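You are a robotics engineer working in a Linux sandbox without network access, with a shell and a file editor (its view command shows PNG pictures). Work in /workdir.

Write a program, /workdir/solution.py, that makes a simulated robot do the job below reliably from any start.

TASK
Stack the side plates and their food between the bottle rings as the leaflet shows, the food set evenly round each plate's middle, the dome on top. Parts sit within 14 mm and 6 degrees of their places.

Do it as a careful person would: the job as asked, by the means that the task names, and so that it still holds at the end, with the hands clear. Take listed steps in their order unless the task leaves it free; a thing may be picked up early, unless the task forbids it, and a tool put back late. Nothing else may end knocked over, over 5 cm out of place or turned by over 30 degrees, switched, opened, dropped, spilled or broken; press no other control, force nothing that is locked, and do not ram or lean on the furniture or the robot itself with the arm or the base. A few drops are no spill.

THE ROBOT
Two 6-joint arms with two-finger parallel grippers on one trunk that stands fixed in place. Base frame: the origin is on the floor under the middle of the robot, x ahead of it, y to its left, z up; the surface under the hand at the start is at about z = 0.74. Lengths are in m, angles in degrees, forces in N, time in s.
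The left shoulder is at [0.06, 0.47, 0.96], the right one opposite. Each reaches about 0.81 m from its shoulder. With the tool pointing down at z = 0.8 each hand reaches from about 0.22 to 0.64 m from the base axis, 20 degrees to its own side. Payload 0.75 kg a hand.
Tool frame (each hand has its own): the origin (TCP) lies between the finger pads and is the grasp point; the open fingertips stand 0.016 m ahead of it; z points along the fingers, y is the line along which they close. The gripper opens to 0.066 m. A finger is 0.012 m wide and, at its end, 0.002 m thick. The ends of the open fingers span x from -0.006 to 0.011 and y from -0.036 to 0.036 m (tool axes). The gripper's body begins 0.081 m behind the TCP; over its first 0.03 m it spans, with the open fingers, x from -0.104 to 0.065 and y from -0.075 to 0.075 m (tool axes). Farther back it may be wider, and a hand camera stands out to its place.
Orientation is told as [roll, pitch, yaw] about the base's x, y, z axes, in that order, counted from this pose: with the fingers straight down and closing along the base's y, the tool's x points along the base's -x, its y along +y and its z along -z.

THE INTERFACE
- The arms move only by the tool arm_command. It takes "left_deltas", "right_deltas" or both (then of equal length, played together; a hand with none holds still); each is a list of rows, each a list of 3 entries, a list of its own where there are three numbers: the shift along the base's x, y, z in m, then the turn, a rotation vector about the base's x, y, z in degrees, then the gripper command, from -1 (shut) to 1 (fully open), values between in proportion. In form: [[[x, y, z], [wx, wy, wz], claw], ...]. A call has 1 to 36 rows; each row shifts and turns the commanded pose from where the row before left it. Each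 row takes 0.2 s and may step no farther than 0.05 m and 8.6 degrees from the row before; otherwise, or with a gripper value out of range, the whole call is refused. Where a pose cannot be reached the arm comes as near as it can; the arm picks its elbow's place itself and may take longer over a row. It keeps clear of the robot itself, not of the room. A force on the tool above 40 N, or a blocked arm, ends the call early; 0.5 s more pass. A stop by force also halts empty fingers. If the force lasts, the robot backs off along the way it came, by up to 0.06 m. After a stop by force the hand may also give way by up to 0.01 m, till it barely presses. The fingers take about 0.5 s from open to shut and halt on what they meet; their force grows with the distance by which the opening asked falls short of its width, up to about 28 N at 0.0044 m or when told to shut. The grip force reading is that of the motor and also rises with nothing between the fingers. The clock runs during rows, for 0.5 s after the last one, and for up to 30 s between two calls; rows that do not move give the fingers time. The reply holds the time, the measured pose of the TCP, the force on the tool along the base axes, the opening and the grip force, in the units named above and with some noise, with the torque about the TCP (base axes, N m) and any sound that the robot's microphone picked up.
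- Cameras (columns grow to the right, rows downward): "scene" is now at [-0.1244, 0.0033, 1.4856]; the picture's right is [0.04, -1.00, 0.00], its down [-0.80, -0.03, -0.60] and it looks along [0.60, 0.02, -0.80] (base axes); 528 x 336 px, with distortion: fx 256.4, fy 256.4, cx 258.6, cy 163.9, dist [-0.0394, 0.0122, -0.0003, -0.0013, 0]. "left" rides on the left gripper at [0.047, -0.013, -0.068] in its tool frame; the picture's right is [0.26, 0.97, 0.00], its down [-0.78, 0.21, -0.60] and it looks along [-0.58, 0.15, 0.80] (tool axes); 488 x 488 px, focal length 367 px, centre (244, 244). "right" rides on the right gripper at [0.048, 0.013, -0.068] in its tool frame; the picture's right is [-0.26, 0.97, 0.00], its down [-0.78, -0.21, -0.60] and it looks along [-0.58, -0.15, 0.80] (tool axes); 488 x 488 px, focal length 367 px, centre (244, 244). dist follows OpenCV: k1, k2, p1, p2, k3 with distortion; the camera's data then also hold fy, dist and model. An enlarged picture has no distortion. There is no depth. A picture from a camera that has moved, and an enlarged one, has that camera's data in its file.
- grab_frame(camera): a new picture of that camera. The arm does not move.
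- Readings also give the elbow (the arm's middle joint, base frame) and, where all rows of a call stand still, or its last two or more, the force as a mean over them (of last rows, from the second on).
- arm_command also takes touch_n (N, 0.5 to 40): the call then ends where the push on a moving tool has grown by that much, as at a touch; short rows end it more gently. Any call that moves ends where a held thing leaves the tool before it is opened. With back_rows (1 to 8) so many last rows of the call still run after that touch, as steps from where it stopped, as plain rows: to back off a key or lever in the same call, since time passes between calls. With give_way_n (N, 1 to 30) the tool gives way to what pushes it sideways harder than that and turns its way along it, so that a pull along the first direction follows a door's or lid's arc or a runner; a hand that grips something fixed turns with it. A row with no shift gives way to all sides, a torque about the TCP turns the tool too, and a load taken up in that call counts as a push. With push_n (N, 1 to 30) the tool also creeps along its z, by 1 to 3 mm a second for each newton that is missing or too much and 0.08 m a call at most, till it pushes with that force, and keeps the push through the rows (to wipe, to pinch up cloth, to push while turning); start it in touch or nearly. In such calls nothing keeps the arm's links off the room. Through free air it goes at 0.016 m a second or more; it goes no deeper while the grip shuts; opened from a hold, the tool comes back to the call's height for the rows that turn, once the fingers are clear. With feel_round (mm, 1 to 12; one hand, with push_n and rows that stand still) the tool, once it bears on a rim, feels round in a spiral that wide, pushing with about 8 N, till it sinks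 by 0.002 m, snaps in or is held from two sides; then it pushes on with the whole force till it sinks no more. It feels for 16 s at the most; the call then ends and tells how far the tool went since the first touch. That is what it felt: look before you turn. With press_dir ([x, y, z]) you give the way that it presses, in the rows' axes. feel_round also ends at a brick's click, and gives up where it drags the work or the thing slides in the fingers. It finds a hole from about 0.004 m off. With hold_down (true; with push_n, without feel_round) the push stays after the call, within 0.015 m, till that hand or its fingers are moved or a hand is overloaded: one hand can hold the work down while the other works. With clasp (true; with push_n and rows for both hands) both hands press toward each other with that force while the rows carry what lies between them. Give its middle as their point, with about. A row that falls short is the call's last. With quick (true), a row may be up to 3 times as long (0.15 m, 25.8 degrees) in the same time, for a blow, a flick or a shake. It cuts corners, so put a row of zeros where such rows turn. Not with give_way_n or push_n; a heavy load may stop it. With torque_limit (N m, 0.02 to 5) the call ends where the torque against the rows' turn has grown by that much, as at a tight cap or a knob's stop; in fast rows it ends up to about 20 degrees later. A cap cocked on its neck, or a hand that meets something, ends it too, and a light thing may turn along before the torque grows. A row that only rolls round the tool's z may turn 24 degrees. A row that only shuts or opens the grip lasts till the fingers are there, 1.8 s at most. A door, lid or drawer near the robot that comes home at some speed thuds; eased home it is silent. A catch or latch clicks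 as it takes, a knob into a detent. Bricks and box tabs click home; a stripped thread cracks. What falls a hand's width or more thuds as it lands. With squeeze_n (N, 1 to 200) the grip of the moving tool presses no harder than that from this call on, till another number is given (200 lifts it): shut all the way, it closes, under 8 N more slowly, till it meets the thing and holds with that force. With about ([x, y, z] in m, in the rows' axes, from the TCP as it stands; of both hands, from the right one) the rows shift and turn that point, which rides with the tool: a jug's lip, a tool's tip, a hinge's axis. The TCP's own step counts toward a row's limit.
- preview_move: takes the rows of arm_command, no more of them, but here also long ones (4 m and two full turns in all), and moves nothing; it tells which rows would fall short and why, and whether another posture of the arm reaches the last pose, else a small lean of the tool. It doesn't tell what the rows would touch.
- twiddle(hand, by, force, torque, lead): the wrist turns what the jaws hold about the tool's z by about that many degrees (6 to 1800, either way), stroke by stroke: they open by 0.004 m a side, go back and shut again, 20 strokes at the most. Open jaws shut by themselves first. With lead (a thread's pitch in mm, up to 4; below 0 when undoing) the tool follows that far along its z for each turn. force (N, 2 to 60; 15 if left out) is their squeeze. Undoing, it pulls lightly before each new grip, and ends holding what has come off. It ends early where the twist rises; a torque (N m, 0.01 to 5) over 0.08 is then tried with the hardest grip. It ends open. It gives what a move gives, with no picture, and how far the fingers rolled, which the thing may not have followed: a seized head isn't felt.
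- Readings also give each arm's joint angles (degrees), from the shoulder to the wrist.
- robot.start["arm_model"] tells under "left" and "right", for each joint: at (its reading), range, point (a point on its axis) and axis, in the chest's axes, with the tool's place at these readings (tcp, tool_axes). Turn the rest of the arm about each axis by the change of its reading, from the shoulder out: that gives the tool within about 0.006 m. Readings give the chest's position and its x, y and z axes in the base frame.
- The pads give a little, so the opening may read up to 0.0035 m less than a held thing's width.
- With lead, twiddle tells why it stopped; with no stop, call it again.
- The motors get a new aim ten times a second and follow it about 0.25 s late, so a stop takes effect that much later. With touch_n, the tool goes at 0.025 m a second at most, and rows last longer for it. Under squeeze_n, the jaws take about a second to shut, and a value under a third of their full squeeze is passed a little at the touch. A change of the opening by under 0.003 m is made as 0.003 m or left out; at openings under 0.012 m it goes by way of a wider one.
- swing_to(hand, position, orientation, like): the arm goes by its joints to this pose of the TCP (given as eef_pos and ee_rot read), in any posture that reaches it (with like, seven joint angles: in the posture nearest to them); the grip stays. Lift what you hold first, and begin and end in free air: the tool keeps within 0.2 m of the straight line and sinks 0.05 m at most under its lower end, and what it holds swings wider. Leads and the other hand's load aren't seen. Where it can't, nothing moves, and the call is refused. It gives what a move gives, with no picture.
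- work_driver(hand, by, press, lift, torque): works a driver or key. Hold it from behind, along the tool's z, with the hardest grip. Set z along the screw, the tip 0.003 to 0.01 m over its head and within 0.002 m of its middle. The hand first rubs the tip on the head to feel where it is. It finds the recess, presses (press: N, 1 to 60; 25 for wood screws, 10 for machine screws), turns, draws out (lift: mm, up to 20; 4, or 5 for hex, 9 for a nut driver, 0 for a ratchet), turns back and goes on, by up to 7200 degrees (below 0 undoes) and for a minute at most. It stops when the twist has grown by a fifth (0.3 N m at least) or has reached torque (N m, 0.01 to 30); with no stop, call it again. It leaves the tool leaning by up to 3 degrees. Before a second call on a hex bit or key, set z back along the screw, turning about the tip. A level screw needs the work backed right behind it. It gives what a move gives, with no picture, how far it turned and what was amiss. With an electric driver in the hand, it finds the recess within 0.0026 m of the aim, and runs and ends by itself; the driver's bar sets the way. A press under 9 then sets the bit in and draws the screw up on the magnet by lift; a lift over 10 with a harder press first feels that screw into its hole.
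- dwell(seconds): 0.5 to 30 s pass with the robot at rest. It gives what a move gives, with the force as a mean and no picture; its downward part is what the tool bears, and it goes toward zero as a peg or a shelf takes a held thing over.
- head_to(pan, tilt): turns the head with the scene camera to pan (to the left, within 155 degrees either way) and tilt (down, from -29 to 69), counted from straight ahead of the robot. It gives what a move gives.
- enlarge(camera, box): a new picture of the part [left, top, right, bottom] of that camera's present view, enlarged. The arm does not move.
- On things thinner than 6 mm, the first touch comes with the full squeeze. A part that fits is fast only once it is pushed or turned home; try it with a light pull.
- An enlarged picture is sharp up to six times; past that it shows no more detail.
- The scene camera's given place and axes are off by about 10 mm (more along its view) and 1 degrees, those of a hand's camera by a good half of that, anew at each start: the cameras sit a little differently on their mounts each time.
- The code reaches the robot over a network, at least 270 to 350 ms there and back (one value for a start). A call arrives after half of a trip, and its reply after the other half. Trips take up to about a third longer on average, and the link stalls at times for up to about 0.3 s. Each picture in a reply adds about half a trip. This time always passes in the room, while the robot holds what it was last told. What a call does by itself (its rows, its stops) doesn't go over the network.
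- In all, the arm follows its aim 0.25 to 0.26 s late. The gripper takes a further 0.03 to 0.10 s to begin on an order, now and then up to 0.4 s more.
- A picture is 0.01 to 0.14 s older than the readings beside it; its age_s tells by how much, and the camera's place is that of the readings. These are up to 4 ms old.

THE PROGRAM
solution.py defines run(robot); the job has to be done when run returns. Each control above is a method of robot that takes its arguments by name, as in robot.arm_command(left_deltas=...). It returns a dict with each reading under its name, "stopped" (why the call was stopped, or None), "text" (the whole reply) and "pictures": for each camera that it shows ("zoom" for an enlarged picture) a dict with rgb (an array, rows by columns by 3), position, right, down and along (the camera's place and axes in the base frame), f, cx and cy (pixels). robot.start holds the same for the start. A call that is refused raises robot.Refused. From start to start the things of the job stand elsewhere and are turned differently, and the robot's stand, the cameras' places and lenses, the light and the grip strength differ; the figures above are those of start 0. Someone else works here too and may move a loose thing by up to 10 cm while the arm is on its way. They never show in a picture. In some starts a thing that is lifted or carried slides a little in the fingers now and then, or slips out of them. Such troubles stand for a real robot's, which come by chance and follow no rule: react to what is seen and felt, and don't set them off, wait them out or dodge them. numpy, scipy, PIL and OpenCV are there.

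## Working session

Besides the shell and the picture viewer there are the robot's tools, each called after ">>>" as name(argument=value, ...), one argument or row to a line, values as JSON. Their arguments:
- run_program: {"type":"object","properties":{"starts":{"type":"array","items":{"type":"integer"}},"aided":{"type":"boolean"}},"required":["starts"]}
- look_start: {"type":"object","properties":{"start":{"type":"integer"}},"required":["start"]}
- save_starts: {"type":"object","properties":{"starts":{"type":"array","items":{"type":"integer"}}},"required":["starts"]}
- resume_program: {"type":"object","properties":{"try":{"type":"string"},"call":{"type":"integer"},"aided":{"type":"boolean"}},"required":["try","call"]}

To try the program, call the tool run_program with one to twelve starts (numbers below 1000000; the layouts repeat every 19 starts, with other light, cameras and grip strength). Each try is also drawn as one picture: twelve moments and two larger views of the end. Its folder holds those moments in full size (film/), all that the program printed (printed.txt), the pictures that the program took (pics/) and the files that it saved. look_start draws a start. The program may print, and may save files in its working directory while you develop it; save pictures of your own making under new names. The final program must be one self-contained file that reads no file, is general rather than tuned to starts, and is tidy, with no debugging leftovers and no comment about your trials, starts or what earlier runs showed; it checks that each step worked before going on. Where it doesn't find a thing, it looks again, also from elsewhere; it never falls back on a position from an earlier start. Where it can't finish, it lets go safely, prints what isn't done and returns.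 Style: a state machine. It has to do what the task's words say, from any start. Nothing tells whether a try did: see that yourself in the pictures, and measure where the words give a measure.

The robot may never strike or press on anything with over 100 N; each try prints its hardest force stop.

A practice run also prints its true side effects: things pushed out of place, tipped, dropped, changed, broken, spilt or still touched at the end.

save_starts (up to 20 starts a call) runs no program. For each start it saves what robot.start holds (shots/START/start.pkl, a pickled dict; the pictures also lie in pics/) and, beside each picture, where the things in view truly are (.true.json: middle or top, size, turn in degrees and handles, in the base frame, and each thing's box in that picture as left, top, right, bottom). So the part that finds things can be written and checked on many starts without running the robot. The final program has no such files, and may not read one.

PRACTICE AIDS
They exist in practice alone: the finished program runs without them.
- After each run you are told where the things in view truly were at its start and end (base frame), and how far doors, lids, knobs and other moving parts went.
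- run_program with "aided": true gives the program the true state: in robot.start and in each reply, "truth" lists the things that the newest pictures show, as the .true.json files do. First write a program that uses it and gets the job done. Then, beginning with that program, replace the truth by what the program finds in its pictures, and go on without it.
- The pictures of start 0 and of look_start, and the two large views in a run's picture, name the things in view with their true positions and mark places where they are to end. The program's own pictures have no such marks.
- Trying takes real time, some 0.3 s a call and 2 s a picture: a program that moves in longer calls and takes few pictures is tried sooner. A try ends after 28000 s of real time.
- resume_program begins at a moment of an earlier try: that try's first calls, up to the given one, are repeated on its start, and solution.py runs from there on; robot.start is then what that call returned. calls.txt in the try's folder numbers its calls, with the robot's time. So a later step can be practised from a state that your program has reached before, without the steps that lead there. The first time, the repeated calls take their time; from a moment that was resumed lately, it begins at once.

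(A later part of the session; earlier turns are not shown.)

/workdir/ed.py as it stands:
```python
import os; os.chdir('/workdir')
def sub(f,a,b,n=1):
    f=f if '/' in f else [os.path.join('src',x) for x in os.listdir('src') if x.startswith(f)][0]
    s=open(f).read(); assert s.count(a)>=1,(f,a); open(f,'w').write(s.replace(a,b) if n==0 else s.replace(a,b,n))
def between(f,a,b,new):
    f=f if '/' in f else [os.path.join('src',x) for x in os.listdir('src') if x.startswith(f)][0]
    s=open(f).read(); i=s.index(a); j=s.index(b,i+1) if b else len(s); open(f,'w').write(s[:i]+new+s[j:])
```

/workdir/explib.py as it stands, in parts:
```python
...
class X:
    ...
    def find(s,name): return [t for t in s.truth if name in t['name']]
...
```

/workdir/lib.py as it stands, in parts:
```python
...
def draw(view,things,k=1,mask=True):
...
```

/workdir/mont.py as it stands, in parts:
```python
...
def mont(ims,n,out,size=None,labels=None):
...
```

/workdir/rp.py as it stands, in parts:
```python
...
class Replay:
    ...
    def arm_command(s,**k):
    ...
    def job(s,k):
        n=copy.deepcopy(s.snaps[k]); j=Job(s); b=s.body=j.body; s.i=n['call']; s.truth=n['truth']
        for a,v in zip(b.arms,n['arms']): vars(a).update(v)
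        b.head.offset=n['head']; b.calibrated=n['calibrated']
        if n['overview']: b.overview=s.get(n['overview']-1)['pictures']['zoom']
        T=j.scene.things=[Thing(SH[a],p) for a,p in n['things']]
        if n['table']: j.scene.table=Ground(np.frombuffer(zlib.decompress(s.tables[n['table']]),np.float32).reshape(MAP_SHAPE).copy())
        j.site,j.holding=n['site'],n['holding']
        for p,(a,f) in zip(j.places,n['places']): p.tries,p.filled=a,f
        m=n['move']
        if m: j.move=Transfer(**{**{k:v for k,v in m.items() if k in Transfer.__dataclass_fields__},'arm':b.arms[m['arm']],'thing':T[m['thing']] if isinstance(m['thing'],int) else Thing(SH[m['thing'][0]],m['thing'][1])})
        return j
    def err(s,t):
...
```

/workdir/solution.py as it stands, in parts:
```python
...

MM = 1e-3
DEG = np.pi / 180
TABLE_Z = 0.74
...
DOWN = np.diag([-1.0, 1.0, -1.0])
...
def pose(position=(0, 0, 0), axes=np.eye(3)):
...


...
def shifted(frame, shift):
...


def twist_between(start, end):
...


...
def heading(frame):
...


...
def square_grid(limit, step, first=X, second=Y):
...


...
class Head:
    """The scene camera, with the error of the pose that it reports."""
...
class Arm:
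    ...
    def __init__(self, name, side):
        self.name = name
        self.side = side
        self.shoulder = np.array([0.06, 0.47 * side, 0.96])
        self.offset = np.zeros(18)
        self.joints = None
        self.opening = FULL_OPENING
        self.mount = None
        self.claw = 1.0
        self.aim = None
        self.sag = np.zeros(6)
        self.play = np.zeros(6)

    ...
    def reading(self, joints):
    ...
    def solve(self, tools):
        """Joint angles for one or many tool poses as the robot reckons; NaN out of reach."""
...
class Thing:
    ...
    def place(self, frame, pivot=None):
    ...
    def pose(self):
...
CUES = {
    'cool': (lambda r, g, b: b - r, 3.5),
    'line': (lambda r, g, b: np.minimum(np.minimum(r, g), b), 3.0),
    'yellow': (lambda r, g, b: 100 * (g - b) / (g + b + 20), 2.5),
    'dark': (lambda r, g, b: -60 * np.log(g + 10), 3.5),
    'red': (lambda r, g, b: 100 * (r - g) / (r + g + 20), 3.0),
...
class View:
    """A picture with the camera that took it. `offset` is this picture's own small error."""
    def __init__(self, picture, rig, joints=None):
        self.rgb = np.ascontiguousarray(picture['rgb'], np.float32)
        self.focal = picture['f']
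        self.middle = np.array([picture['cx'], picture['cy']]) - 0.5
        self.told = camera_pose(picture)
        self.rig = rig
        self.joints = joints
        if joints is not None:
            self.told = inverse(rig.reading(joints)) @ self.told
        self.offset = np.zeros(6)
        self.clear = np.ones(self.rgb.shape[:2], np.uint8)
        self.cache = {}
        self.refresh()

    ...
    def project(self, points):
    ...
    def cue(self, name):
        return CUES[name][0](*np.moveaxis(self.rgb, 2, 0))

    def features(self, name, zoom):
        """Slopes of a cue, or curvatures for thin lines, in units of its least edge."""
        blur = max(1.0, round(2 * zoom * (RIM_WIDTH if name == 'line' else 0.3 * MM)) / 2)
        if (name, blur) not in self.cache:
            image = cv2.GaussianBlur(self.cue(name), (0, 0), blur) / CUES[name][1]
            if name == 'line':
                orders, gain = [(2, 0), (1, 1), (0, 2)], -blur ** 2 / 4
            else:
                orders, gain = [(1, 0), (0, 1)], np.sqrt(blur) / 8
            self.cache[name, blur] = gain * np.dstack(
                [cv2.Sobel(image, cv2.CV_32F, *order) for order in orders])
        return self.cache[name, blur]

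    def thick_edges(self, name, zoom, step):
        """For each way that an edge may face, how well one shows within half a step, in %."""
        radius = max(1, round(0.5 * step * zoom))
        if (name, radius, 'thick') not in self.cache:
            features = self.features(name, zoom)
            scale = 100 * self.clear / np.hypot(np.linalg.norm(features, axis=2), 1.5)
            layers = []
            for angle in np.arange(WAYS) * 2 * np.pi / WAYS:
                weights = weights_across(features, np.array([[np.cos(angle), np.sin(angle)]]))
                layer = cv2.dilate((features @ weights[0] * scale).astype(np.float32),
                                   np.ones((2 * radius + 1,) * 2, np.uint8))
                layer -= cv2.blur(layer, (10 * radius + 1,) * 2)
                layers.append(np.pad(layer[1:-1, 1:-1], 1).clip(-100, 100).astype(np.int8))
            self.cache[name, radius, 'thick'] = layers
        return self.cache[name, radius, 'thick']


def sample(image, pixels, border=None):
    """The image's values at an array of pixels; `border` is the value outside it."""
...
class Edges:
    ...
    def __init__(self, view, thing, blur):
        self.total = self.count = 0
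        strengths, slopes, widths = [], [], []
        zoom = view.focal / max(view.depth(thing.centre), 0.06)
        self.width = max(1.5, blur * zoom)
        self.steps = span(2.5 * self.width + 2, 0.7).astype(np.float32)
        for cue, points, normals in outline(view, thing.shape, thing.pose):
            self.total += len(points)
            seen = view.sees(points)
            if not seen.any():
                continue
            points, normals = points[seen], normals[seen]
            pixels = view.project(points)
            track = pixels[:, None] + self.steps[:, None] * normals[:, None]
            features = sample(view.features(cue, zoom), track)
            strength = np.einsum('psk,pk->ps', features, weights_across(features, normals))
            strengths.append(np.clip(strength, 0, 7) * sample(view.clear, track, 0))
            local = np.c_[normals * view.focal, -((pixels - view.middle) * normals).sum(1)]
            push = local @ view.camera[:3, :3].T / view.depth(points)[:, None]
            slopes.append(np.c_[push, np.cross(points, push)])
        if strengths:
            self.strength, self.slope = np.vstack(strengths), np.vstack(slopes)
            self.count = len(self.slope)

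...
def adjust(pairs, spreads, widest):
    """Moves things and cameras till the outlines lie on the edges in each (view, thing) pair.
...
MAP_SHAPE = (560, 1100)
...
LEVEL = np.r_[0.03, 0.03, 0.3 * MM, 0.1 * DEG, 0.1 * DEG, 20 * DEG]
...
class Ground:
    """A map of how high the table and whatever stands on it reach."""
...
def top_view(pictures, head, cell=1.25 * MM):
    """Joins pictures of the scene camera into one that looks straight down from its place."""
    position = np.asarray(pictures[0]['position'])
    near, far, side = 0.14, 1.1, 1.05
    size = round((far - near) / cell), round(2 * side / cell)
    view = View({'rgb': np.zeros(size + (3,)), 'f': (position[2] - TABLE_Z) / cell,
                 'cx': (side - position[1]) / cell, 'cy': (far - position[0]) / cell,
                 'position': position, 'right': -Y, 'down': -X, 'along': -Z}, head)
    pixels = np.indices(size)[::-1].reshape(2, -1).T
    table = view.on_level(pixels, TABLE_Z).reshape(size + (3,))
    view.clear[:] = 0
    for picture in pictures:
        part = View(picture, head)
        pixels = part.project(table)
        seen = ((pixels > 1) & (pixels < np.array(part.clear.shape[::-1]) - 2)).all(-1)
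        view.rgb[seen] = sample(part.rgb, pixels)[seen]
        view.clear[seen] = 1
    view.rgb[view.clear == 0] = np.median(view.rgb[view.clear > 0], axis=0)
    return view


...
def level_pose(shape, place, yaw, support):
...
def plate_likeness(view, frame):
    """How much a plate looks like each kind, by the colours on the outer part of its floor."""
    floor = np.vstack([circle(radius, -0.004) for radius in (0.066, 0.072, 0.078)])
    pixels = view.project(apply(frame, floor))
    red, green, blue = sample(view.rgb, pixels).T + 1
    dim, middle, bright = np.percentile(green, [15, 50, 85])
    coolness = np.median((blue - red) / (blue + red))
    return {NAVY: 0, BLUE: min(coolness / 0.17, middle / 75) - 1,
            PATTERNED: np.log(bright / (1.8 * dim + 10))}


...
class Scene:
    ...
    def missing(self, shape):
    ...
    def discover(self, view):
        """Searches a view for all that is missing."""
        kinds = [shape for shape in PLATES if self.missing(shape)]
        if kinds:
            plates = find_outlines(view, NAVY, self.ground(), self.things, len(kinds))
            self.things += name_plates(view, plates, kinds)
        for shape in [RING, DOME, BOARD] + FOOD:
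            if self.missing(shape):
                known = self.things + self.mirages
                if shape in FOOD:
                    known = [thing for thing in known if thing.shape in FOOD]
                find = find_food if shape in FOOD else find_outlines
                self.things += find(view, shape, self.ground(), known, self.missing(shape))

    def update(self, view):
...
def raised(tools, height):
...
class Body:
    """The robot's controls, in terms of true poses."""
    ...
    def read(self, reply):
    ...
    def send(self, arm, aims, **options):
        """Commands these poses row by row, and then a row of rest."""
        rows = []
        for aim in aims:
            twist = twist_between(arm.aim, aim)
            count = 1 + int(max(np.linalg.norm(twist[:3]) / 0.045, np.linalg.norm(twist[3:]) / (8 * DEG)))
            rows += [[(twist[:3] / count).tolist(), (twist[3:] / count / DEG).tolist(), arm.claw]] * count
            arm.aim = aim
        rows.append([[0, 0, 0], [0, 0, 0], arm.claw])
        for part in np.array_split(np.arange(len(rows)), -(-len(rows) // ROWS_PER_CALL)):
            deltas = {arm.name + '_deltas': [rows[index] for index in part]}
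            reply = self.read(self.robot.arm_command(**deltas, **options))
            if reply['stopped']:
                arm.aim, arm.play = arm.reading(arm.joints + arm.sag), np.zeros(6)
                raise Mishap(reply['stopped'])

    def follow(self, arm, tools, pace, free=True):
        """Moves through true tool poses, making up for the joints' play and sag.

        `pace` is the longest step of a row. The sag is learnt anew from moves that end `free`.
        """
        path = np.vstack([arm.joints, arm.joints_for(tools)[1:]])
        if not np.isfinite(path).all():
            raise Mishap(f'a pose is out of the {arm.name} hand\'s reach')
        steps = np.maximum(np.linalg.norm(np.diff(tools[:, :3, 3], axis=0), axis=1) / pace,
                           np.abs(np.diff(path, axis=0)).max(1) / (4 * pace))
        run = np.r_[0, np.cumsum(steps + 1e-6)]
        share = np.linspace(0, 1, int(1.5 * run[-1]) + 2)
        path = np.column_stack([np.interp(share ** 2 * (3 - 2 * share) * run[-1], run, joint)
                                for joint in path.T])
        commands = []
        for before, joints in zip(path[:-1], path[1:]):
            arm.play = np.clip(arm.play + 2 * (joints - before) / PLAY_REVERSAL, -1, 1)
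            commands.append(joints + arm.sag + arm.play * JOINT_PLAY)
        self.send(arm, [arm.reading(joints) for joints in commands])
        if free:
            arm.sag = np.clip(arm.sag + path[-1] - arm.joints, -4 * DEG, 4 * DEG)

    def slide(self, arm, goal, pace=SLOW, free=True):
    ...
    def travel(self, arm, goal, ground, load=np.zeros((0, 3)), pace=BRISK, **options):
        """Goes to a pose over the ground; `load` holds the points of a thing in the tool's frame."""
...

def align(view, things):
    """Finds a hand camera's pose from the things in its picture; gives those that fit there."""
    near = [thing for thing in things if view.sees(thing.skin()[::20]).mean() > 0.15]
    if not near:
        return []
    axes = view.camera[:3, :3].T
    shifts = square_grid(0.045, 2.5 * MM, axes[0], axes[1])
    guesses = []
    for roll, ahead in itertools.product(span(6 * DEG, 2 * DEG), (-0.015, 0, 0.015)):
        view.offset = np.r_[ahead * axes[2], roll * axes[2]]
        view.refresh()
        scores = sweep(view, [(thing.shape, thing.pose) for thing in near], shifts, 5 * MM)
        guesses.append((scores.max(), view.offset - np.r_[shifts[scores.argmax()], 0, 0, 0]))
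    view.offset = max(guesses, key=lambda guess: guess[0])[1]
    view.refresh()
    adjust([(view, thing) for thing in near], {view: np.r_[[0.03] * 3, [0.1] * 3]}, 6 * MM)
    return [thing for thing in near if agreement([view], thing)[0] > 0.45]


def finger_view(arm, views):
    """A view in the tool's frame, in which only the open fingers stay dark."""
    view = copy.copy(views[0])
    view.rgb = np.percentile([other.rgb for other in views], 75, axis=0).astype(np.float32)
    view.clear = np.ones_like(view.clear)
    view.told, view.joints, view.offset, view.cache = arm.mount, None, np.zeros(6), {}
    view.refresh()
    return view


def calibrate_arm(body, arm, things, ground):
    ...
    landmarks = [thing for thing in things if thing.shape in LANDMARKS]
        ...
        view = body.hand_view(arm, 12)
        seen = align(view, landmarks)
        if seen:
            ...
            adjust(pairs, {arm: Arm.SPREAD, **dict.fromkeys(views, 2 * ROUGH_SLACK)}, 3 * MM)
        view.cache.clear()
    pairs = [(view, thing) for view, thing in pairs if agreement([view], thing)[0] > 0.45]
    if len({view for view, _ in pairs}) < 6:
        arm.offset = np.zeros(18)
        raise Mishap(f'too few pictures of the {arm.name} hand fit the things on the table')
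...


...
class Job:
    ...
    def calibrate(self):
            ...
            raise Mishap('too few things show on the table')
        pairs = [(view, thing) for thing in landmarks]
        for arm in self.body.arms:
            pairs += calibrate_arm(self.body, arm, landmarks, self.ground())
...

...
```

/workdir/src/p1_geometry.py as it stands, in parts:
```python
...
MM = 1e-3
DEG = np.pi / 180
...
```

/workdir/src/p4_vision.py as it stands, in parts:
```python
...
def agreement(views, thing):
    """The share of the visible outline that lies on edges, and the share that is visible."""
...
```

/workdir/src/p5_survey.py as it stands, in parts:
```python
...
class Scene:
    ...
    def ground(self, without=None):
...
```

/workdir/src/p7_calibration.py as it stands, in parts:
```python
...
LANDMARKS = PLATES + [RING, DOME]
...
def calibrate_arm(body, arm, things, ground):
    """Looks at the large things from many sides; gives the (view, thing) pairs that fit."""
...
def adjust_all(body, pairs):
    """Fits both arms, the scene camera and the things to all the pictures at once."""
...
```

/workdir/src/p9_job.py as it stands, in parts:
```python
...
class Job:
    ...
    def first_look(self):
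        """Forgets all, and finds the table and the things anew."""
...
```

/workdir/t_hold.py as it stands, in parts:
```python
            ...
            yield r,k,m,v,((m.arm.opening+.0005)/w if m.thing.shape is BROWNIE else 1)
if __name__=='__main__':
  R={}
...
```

```bash
cd /workdir && cat > t_cal.py <<'E'
from rp import *
import rp,resource
def collect(d):
    "replays the calibration's pictures"
    r=Replay(d); k=[n['state'] for n in r.snaps].index('calibrate'); j=r.job(k); j.body.travel=lambda *a,**k:None; j.park=lambda:None
    return r,j
if __name__=='__main__':
    r,j=collect(sys.argv[1]); t0=time.time(); M=lambda s:print(s,'%.0fs %dMB'%(time.time()-t0,resource.getrusage(0).ru_maxrss/1024))
    view=j.first_look(); M('look'); L=[t for t in j.scene.things if t.shape in LANDMARKS]
    print([r.err(t)[:3] for t in L]); pairs=[(view,t) for t in L]
    for arm in j.body.arms:
        p=calibrate_arm(j.body,arm,L,j.ground()); pairs+=p; M(arm.name); print(arm.offset/np.r_[[DEG]*6,[MM]*3,[DEG]*3,[MM]*3,[DEG]*3],len(p))
    for it in range(3):
        adjust_all(j.body,pairs); M('all')
        print([r.err(t)[:3] for t in L]); print('head',j.body.head.offset/np.r_[[MM]*3,[DEG]*3])
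    for arm in j.body.arms: print(arm.offset/np.r_[[DEG]*6,[MM]*3,[DEG]*3,[MM]*3,[DEG]*3])
    V=list(dict.fromkeys(v for v,_ in pairs))
    for v in V: print((v.offset/np.r_[[MM]*3,[DEG]*3]).round(1),[(t.shape.name[:3],round(float(agreement([v],t)[0]),2)) for u,t in pairs if u is v])
    mont([draw(v,[t for u,t in pairs if u is v],mask=False) for v in V[1:]],6,'v/o.png',(320,320))
E
python3 t_cal.py 012_start1
```

```text
look 8s 455MB
[array([47.2, 13.1,  9.8]), array([48.8,  7.5,  6. ]), array([48.2,  3.4,  5.4]), array([41.7, 11.7,  4.8]), array([47.7, 16.4,  0.4]), array([42.2,  4.7,  0.1])]
left 15s 557MB
[ 0.5985  0.9647 -1.1354  0.4944 -1.9722  2.4269 23.0563 11.0206 -2.9541 -0.4907 -1.0285  0.0665  1.4706  0.2155 -8.0611 -0.3168  0.2772  0.3799] 34
right 20s 655MB
[-0.8051  1.2043 -1.2262  0.7397 -1.0247  1.5226 25.4715  5.8805 -0.7308  0.328  -1.0552 -0.0895 -6.4057 -2.42    8.0107  0.1631 -0.3021  0.2682] 28
all 21s 655MB
[array([17. ,  2.6,  8.6]), array([16.8, -0.1,  6.3]), array([16.4, -1.1,  5.6]), array([14.7,  2.3,  2.5]), array([16.2,  4.1,  3.1]), array([13.6, -0.9,  0.4])]
head [-21.1327  -8.0583  -3.2101  -0.057    0.2622   0.0053]
all 22s 655MB
[array([17. ,  2.6,  8.6]), array([16.8, -0.1,  6.3]), array([16.4, -1.1,  5.6]), array([14.7,  2.3,  2.5]), array([16.2,  4.1,  3.1]), array([13.6, -0.9,  0.4])]
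head [-21.1334  -8.0576  -3.2117  -0.057    0.2621   0.0053]
all 23s 655MB
[array([17. ,  2.6,  8.6]), array([16.8, -0.1,  6.3]), array([16.4, -1.1,  5.6]), array([14.7,  2.3,  2.5]), array([16.2,  4.1,  3.1]), array([13.6, -0.9,  0.4])]
head [-21.133   -8.0578  -3.2115  -0.0569   0.2621   0.0052]
[-0.1302  0.5184  0.0015  0.0122 -2.2312  1.3789  3.7303  3.5418 -4.5947 -0.0395 -1.8635 -0.0145  0.1717  0.2818 -8.9218  0.0219  0.2723  0.3803]
[-0.4824  0.1211 -0.018   0.9124 -1.0849  1.6191  4.7738 -0.6429 -6.4164  0.2411 -1.4387 -0.0536 -7.6158 -3.331   4.7788  0.119  -0.0403  0.2051]
[0. 0. 0. 0. 0. 0.] [('pal', 0.94), ('nav', 0.86), ('pat', 0.75), ('bot', 0.91), ('bot', 0.92), ('dom', 0.82)]
[ 0.5  0.3  0.3 -0.   0.  -0. ] [('pal', 0.94), ('bot', 0.93), ('bot', 0.87)]
[-0.5 -0.3 -0.2 -0.1 -0.   0. ] [('pal', 0.93), ('nav', 0.83), ('bot', 0.92), ('bot', 0.93)]
[-0.1  0.3  0.2  0.   0.1 -0. ] [('bot', 0.89), ('bot', 0.91)]
[ 0.2 -0.4 -0.3 -0.1 -0.  -0. ] [('pal', 0.8), ('bot', 0.92), ('bot', 0.84)]
[-0.8  0.4  0.1  0.   0.  -0. ] [('pal', 0.94), ('bot', 0.91), ('bot', 0.92)]
[ 0.1 -0.  -0.3  0.   0.   0. ] [('pal', 0.9), ('nav', 0.83), ('bot', 0.93), ('bot', 0.89)]
[ 1.   0.   0.2 -0.  -0.1  0.1] [('pal', 0.95), ('nav', 0.81), ('bot', 0.84)]
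[-0.4 -0.1 -0.   0.  -0.  -0. ] [('pal', 0.93), ('nav', 0.73), ('bot', 0.92), ('bot', 0.9)]
[-0.3 -0.5  0.   0.   0.1 -0. ] [('pal', 0.85), ('nav', 0.81), ('pat', 0.75), ('bot', 0.87), ('dom', 0.59)]
[ 0.3  0.3 -0.   0.   0.  -0. ] [('pal', 0.92), ('bot', 0.89)]
[-0.5 -0.2  0.6  0.  -0.   0. ] [('ope', 0.89)]
[ 0.3 -0.   0.2 -0.  -0.  -0. ] [('pat', 0.81), ('dom', 0.8)]
[-0.2 -0.4 -0.4  0.  -0.  -0.1] [('pal', 0.91), ('nav', 0.8), ('pat', 0.7), ('bot', 0.82), ('dom', 0.9)]
[ 0.2  1.1  0.1  0.  -0.   0. ] [('nav', 0.76), ('bot', 0.93), ('bot', 0.91)]
[-0.  -0.7 -0.2 -0.1  0.  -0.1] [('nav', 0.84), ('pat', 0.66), ('dom', 0.9)]
[-0.5 -0.2 -0.2 -0.   0.1 -0. ] [('nav', 0.78), ('pat', 0.84), ('dom', 0.85)]
[-0.9  0.7  0.1  0.1  0.   0.1] [('pal', 0.96), ('nav', 0.84), ('bot', 0.93), ('bot', 0.91)]
[ 1.1 -0.6  0.8 -0.  -0.1 -0. ] [('pat', 0.87)]
[-0.2 -0.2  0.1 -0.   0.   0. ] [('pat', 0.75), ('dom', 0.87)]
[ 0.1  0.4 -0.5  0.   0.1  0. ] [('nav', 0.72), ('pat', 0.79), ('dom', 0.83)]
[ 0.2 -0.  -0.2 -0.   0.  -0. ] [('dom', 0.86)]
[-0.9 -0.3 -0.1  0.  -0.  -0. ] [('ope', 0.9)]
```

View /workdir/v/o.png

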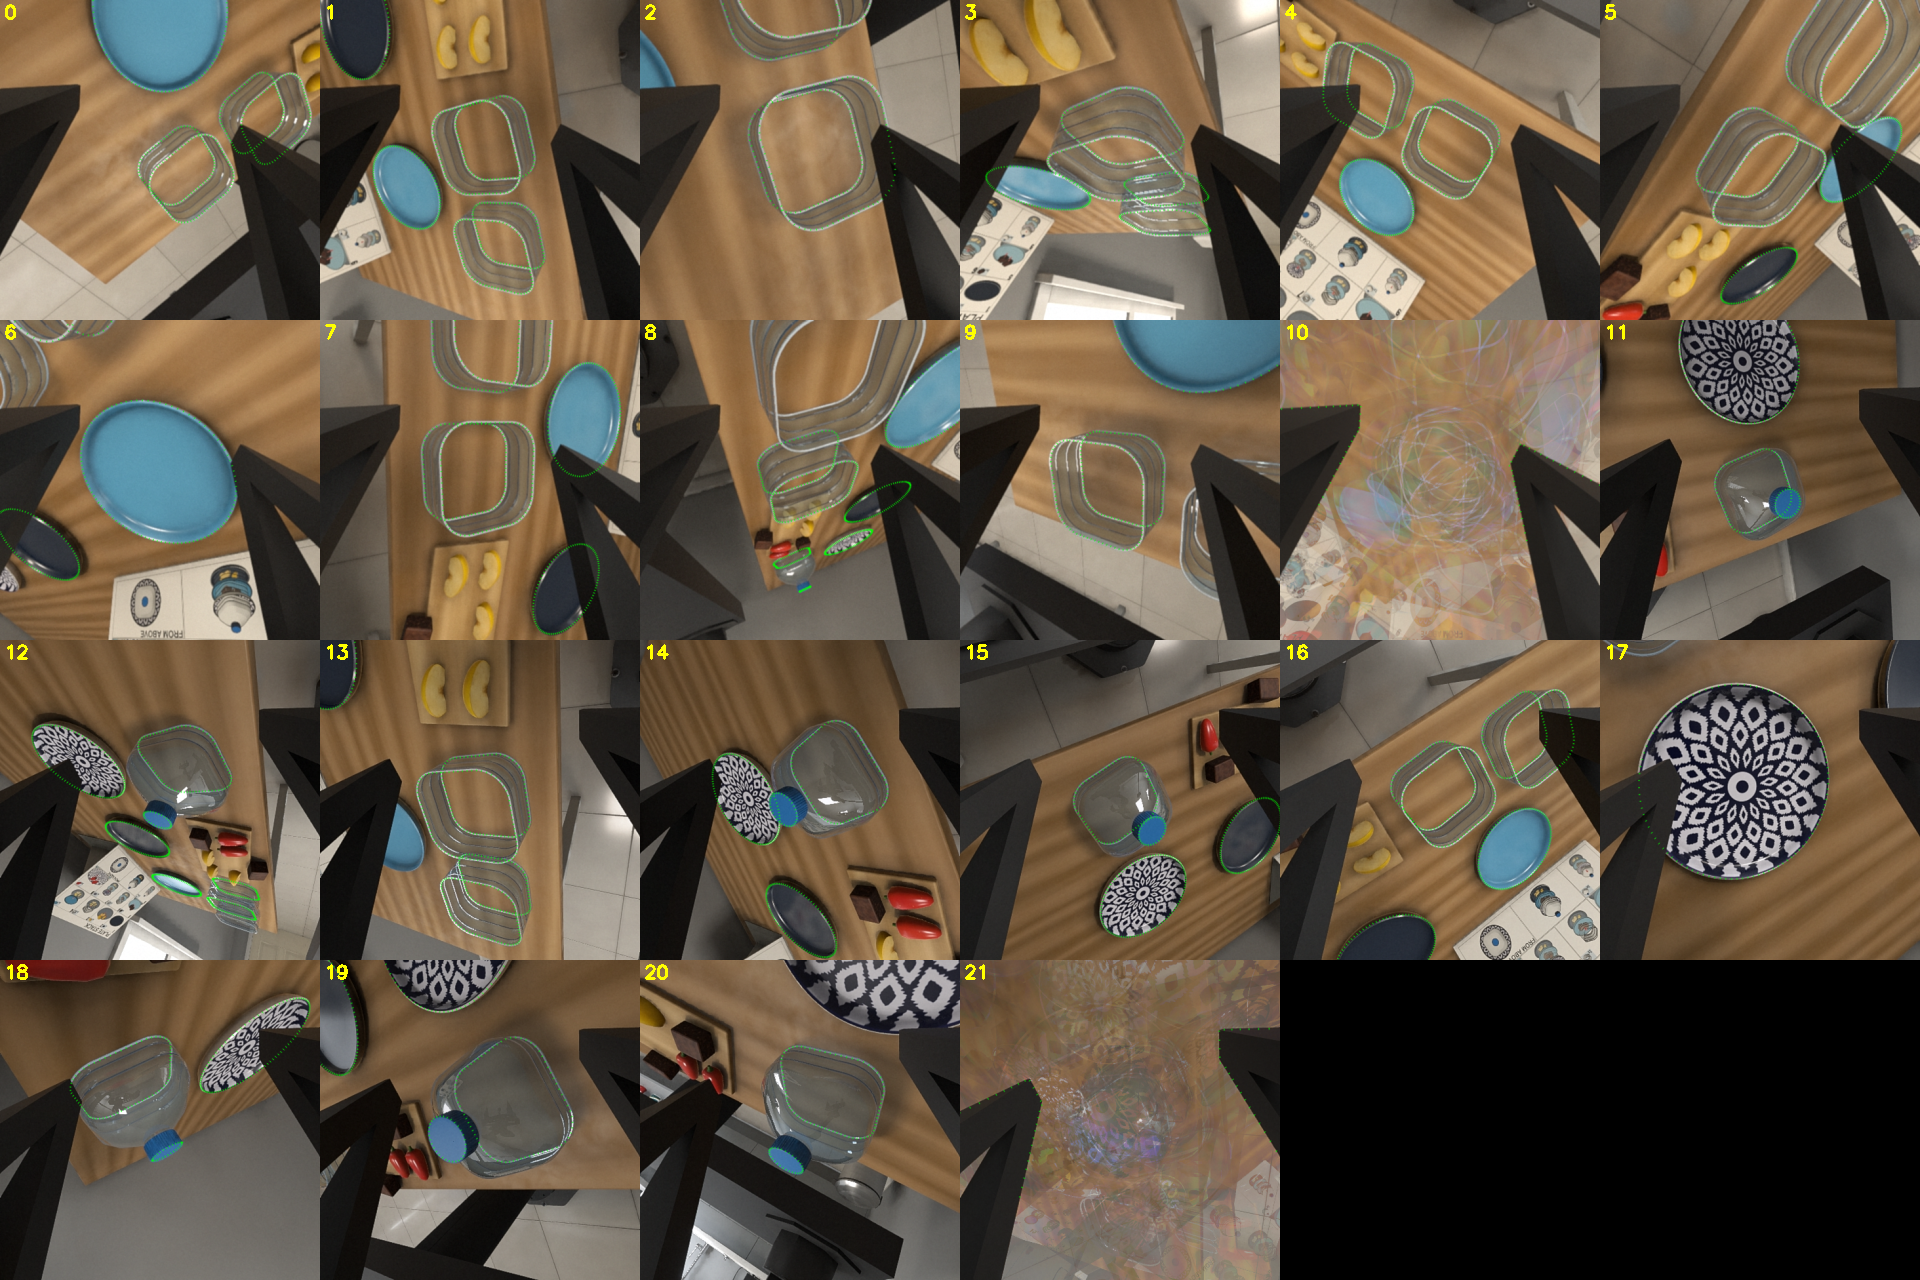

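```bash
cd /workdir && python3 - <<'E'
from ed import *
# ---- memory
sub('p4',"self.rgb = np.ascontiguousarray(picture['rgb'], np.float32)","self.rgb = np.ascontiguousarray(picture['rgb'], np.uint8)")
sub('p4',"return CUES[name][0](*np.moveaxis(self.rgb, 2, 0))","return CUES[name][0](*(channel.astype(np.float32) for channel in cv2.split(self.rgb)))")
sub('p4','''"""Slopes of a cue, or curvatures for thin lines, in units of its least edge."""''','''"""Slopes of a cue, or curvatures for thin lines, in % of its least edge."""''')
sub('p4','''            self.cache[name, blur] = gain * np.dstack(
                [cv2.Sobel(image, cv2.CV_32F, *order) for order in orders])
''','''            self.cache[name, blur] = np.dstack(
                [cv2.Sobel(image, cv2.CV_32F, *order, scale=100 * gain).astype(np.int16)
                 for order in orders])
''')
sub('p4','''            features = self.features(name, zoom)
            scale = 100 * self.clear / np.hypot(np.linalg.norm(features, axis=2), 1.5)
''','''            features = self.features(name, zoom).astype(np.float32)
            scale = 100 * self.clear / np.hypot(np.linalg.norm(features, axis=2), 150)
''')
sub('p4',"features = sample(view.features(cue, zoom), track)","features = sample(view.features(cue, zoom), track) / np.float32(100)")
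between('p5',"    pixels = np.indices(size)[::-1].reshape(2, -1).T","    view.rgb[view.clear == 0]",'''    corners = square_grid(0.3, 0.3)[[0, 2, 6, 8]] + [0.5, 0, TABLE_Z]
    view.clear[:] = 0
    for picture in pictures:
        part = View(picture, head)
        warp = cv2.getPerspectiveTransform(*(np.float32(each.project(corners)) for each in (part, view)))
        seen = cv2.warpPerspective(np.pad(part.clear[2:-2, 2:-2], 2), warp, size[::-1]) > 0
        view.rgb[seen] = cv2.warpPerspective(part.rgb, warp, size[::-1])[seen]
        view.clear[seen] = 1
''')
sub('p5',"'rgb': np.zeros(size + (3,))","'rgb': np.zeros(size + (3,), np.uint8)")
sub('p5',"sample(view.rgb, pixels).T + 1","sample(view.rgb, pixels).T + 1.0")
sub('p5','''                self.things += find(view, shape, self.ground(), known, self.missing(shape))
''','''                view.cache.clear()
                self.things += find(view, shape, self.ground(), known, self.missing(shape))
        view.cache.clear()
''')
sub('p7',"75, axis=0).astype(np.float32)","75, axis=0).astype(np.uint8)")
sub('p7',"def align(view, things):","def align(view, things, reach):")
sub('p7',"square_grid(0.045, 2.5 * MM","square_grid(reach, 2.5 * MM")
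sub('p7',"align(view, landmarks)","align(view, landmarks, 0.09 if len(views) < 3 else 0.04)")
sub('p9','''        pairs = [(view, thing) for thing in landmarks]
''','''        for thing in landmarks:
            thing.place(level_pose(thing.shape, thing.centre, heading(thing.pose), TABLE_Z))
        pairs = [(view, thing) for thing in landmarks]
        adjust(pairs, {self.body.head: Head.SPREAD, **dict.fromkeys(landmarks, LEVEL)}, 8 * MM)
''')
sub('p1','MM = 1e-3','cv2.setNumThreads(1)\n\nMM = 1e-3')
# ---- stops
sub('p6',"arm.aim, arm.play = arm.reading(arm.joints + arm.sag), np.zeros(6)","arm.aim, arm.play, arm.in_step = arm.reading(arm.joints), np.zeros(6), False")
sub('p2',"        self.aim = None\n","        self.aim = None\n        self.in_step = False\n")
sub('p6','''    def follow(self''','''    def take_step(self, arm):
        """Sets the commanded pose outright: the rows only tell how it changes. For free air."""
        joints = arm.joints * [-arm.side, 1, 1, -arm.side, 1, -arm.side]
        arm.aim, arm.play, arm.sag = arm.reading(arm.joints), np.zeros(6), np.zeros(6)
        angles = Rotation.from_matrix(arm.aim[:3, :3] @ DOWN).as_euler('xyz', degrees=True)
        self.read(self.robot.swing_to(hand=arm.name, position=arm.aim[:3, 3].tolist(),
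                                      orientation=angles.tolist(),
                                      like=np.insert(joints / DEG, 2, 0).tolist()))
        arm.in_step = True

    def follow(self''')
E
cat > e7.py <<'E'
np.set_printoptions(precision=2,suppress=True,linewidth=170)
def run(robot):
    b=Body(robot); flat=Ground(np.full(MAP_SHAPE,TABLE_Z+.1,np.float32)); U=np.r_[[MM]*3,[DEG]*3]
    def show(tag,arm): print(tag,arm.name,'read-aim',twist_between(arm.aim,arm.reading(arm.joints))/U,'joints',(arm.joints-arm.solve(arm.aim))/DEG,'sag',arm.sag/DEG)
    for arm in b.arms:
        rest=pose([.29,.36*arm.side,1.16],DOWN)
        b.travel(arm,rest,flat); show('park',arm); b.slide(arm,rest); show('park',arm)
        for i in range(2):
            b.take_step(arm); show('sync',arm)
            b.travel(arm,raised(rest,-.1),flat); b.travel(arm,rest,flat); show('park',arm)
        true=arm.aim; arm.aim=shifted(arm.aim,[.02,0,.02]); b.slide(arm,rest); b.slide(arm,rest); show('wrong',arm)
        b.take_step(arm); show('sync',arm); b.travel(arm,raised(rest,-.1),flat); b.travel(arm,rest,flat); show('park',arm)
    r=robot.arm_command(right_deltas=[[[0,0,0],[0,0,0],-1]]*4); print(r['text'])
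E
cat src/p[1-6]*.py e7.py > solution.py
sed -i 's/^    print(\[r.err(t)\[:3\] for t in L\]); pairs=.*/    for t in L: t.place(level_pose(t.shape,t.centre,heading(t.pose),TABLE_Z))\n    pairs=[(view,t) for t in L]; adjust(pairs,{j.body.head:Head.SPREAD,**dict.fromkeys(L,LEVEL)},.008); print([r.err(t)[:3] for t in L])/; s/range(3)/range(1)/; s/^    for v in V: print/    if len(sys.argv)>2:\n      for v in V: print/' t_cal.py; for s in 1 2; do python3 t_cal.py 012_start$s; done
```

```text
look 8s 210MB
[array([23.7,  9.9,  0.1]), array([23.5,  7.5,  0. ]), array([25.1,  5.8, -0. ]), array([23.1,  9.4, -0.1]), array([24.1, 11.1, -0. ]), array([23.3,  5.4, -0. ])]
left 15s 210MB
[ 0.3651  0.5519 -0.1844  0.1958 -2.1407  1.8566 12.3956  7.4627  0.5919 -0.3189 -0.1121  0.0406  0.5105  0.7446 -8.0589 -0.0225  0.2102  0.2817] 34
right 22s 248MB
[-0.4247  0.5373 -0.6776  0.8768 -0.7972  1.4144 15.8753  4.7273  2.2398  0.1884  0.0684 -0.0472 -7.7919 -2.9645  6.0436  0.1512  0.012   0.2566] 30
all 23s 248MB
[array([ 9.8,  2. , -0.2]), array([ 8.7, -0.3, -0.4]), array([ 9.2, -1. , -0.1]), array([8.3, 1.6, 0.2]), array([9.7, 3.3, 0.4]), array([ 7.2, -0.8,  0.1])]
head [-6.0047 -7.2854  9.5933 -0.1982  1.9222  0.0484]
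[-0.1233  0.6061  0.0357  0.0193 -2.2907  1.3727  2.2076  3.1979  1.8233 -0.2158 -0.3292 -0.0137  0.1222  0.2097 -8.6281  0.0202  0.2474  0.3676]
[-0.4484  0.0613  0.0034  0.9165 -1.035   1.6058  3.2578 -0.4525  1.54    0.0928  0.0184 -0.0498 -8.2077 -3.3283  4.6042  0.1391  0.0759  0.2174]
look 8s 212MB
[array([ 2.2, -4.6,  0.1]), array([ 1.4, -7.3,  0. ]), array([  4.4, -10.6,  -0.1]), array([ 1., -4., -0.]), array([ 1.1, -5.8, -0. ]), array([  1.3, -10. ,   0. ])]
left 16s 212MB
[ 1.1303  0.0683 -0.5954 -3.9359 -0.2233  0.6589 -2.4432 -0.8174 -1.3649 -0.3954  0.1698  0.1256 -1.7189  1.0678  1.626  -0.3304  0.0995  0.091 ] 35
right 23s 258MB
[-0.2069  0.6616 -0.7655 -0.3112 -0.2676  0.541  -3.213  -6.7354  0.1746  0.1446 -0.1496 -0.023   0.0894 -0.0331 -4.1794 -0.8388 -0.2524  0.0875] 31
all 24s 258MB
[array([ 5.5, -0.6, -0.4]), array([ 4.4, -3. , -0.5]), array([ 5.9, -4.2,  0.1]), array([ 3.7, -0.2,  0.3]), array([ 3.7, -2.2,  0.3]), array([ 3.6, -4.4,  0.2])]
head [ 4.0407 -0.2247  1.989   0.4813  0.2349  0.0176]
[ 1.158   0.0554 -0.6068 -3.9678 -0.2276  0.6854  0.3017  2.4386 -0.0557 -0.3188  0.275   0.1287 -2.0436  0.8648  1.5895 -0.4295  0.1536  0.0622]
[-0.086   0.5504 -0.7049 -0.2622 -0.3248  0.5753 -1.3017 -3.1098  0.1891  0.092  -0.1971 -0.0096 -0.6098 -0.6996 -3.5872 -0.9801 -0.2001  0.0681]
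```

>>> run_program(
  starts=[4],
  aided=true,
)

```text
start 4: the program ran to its end; ended at 56 s after 27 calls; force stops 0; side effects: none; picture: runs/013_start4/film.png
truly, at the start (base frame, m): navy side plate middle [0.591, 0.033, 0.75], turned -71.0 degrees; pale blue side plate middle [0.592, 0.299, 0.75], turned -77.0 degrees; patterned side plate middle [0.589, -0.245, 0.75], turned 77.0 degrees; bottle ring middle [0.385, 0.44, 0.77], turned -87.0 degrees; bottle ring middle [0.378, 0.214, 0.77], turned -89.0 degrees; bottle dome middle [0.379, -0.262, 0.792], turned -85.0 degrees; apple piece middle [0.412, 0.085, 0.764], turned -95.0 degrees; apple piece middle [0.356, 0.085, 0.764], turned -95.0 degrees; apple piece middle [0.414, 0.0, 0.764], turned -90.0 degrees; brownie middle [0.307, 0.007, 0.759], turned 91.0 degrees; brownie middle [0.415, -0.09, 0.763], turned -85.0 degrees; mini pepper middle [0.354, -0.065, 0.761], turned 4.0 degrees; mini pepper middle [0.354, -0.113, 0.761], turned 6.0 degrees; snack board middle [0.383, -0.005, 0.745], turned -90.0 degrees; stacking leaflet middle [0.851, 0.365, 0.873], turned -92.0 degrees
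truly, at the end (base frame, m): navy side plate middle [0.591, 0.033, 0.75], turned -71.0 degrees; pale blue side plate middle [0.592, 0.299, 0.75], turned -77.0 degrees; patterned side plate middle [0.589, -0.245, 0.75], turned 77.0 degrees; bottle ring middle [0.385, 0.44, 0.77], turned -87.0 degrees; bottle ring middle [0.378, 0.214, 0.77], turned -89.0 degrees; bottle dome middle [0.379, -0.262, 0.792], turned -85.0 degrees; apple piece middle [0.412, 0.085, 0.764], turned -95.0 degrees; apple piece middle [0.356, 0.085, 0.764], turned -95.0 degrees; apple piece middle [0.414, 0.0, 0.764], turned -90.0 degrees; brownie middle [0.307, 0.007, 0.759], turned 91.0 degrees; brownie middle [0.415, -0.09, 0.763], turned -85.0 degrees; mini pepper middle [0.354, -0.065, 0.761], turned 4.0 degrees; mini pepper middle [0.354, -0.113, 0.761], turned 6.0 degrees
02]
wrong left read-aim [-21.15   0.11 -25.62   0.56   1.01  -0.18] joints [-1.9  -4.17  9.09 -0.03 -3.77 -1.71] sag [ 1.65  3.52 -4.    0.07  3.72  1.46]
sync left read-aim [ 0.1 -0.2 -0.7  0.   0.2  0. ] joints [ 0.03  0.12  0.04 -0.09  0.02  0.01] sag [0. 0. 0. 0. 0. 0.]
park left read-aim [ 0.16  2.4  -4.69  0.47  1.11 -0.03] joints [ 0.54  0.32  0.66 -0.06  0.23  0.55] sag [-0.29 -0.97 -0.41  0.01 -0.28 -0.3 ]
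park right read-aim [ 1.82  3.8   4.97  0.71 -0.1  -0.01] joints [ 0.13  0.66 -1.59  0.63  0.53  0.35] sag [ 0.12 -0.01  1.34 -0.68 -0.58 -0.1 ]
park right read-aim [ 1.02  1.33  5.96  0.65  0.23 -0.3 ] joints [-0.37  0.58 -1.72  0.72  1.06  0.15] sag [ 0.42  0.07  1.47 -0.67 -1.01  0.1 ]
sync right read-aim [ 0.1 -0.1 -1.1 -0.1  0.2  0. ] joints [-0.03  0.08  0.15 -0.01 -0.01 -0.03] sag [0. 0. 0. 0. 0. 0.]
park right read-aim [-0.9  -2.09 -5.49 -0.54  1.08  0.05] joints [-0.32  0.12  1.   -0.02  0.08 -0.37] sag [ 0.07 -0.77 -0.75 -0.02 -0.13  0.24]
sync right read-aim [ 0.   0.2 -0.8 -0.1  0.3  0. ] joints [0.01 0.17 0.01 0.04 0.13 0.02] sag [0. 0. 0. 0. 0. 0.]
park right read-aim [ 0.38 -0.61 -7.02 -0.47  1.11 -0.08] joints [-0.2   0.37  1.08  0.06 -0.24 -0.1 ] sag [ 0.13 -1.02 -0.83 -0.01  0.19 -0.01]
wrong right read-aim [-21.53  -1.06 -25.85  -0.57   1.22   0.11] joints [ 1.65 -4.21  9.17  0.09 -3.62  1.55] sag [-1.4   3.56 -4.   -0.14  3.57 -1.3 ]
sync right read-aim [ 0.5   0.4  -0.9  -0.1   0.1   0.01] joints [ 0.07  0.16  0.04 -0.05 -0.07  0.05] sag [0. 0. 0. 0. 0. 0.]
park right read-aim [-3.57 -1.42 -7.13 -0.8   1.    0.2 ] joints [ 0.29 -0.33  1.73 -0.3  -0.16 -0.01] sag [-0.5  -0.32 -1.48  0.3   0.11 -0.24]
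time: 55.4
left_eef_pos: [0.2941, 0.358, 1.1588]
left_ee_rot: [0.4, 0.8, 0.2]
left_ft_force: [-1.0, 0.8, -0.9]
left_mean force: [-1.23, 1.4, -1.43]
left_moment: [0.0, -0.03, -0.04]
left_width: 0.066
left_gripper_force: 0.1
left_joint angles: [25.6, -15.4, 0.0, 87.3, 0.0, 109.1, 25.7]
left_elbow: [0.0399, 0.48, 1.2652]
right_eef_pos: [0.287, -0.3584, 1.154]
right_ee_rot: [-0.3, 1.0, -0.1]
right_ft_force: [-5.1, -2.7, -6.2]
right_mean force: [-4.87, -3.04, -6.8]
right_moment: [0.04, -0.12, 0.08]
right_width: 0.0
right_gripper_force: 25.9
right_joint angles: [26.0, -16.8, 0.0, 89.5, 0.2, 108.4, 26.2]
right_elbow: [0.0329, -0.4832, 1.2639]
right joints allow a turn about the tool's z of: [140.0, -200.0]
chest position: [-0.0002, 0.0001, 0.96]
chest axes: [[1.0, 0.0, 0.0], [0.0, 1.0, 0.0], [0.0, 0.0, 1.0]]
head pan, tilt: [4.0, 46.5]
```

```bash
cd /workdir && ls && wc -l src/* && cat build.sh
```

```text
build.sh
calfit.py
calreg.py
e1.py
e2.py
e3.py
e4.py
e5.py
e6.py
e7.py
ed.py
explib.py
fing.py
grip.py
kin0.py
leaf.py
lib.py
mk.sh
mont.py
montage.py
ov.py
pics
rp.py
runs
servo.py
shots
solution.py
src
start0
sv.py
t_ap.py
t_b.py
t_cal.py
t_cal4.py
t_col.py
t_hold.py
t_plan.py
t_plan2.py
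t_q.py
t_s2.py
t_shape0.py
t_shape1.py
t_shape2.py
t_shape3.py
t_surv.py
t_sv.py
t_x.py
trk.py
v
   67 src/dev.py
  128 src/p1_geometry.py
  148 src/p2_robot.py
  136 src/p3_shapes.py
  265 src/p4_vision.py
  319 src/p5_survey.py
  212 src/p6_body.py
  104 src/p7_calibration.py
  203 src/p8_planner.py
  383 src/p9_job.py
 1965 total
#!/bin/bash
cd /workdir; cat src/p*.py > solution.py; [ -n "$1" ] && cat src/dev.py >> solution.py; python3 -c "compile(open('solution.py').read(),'s','exec')"; wc -l solution.py
```

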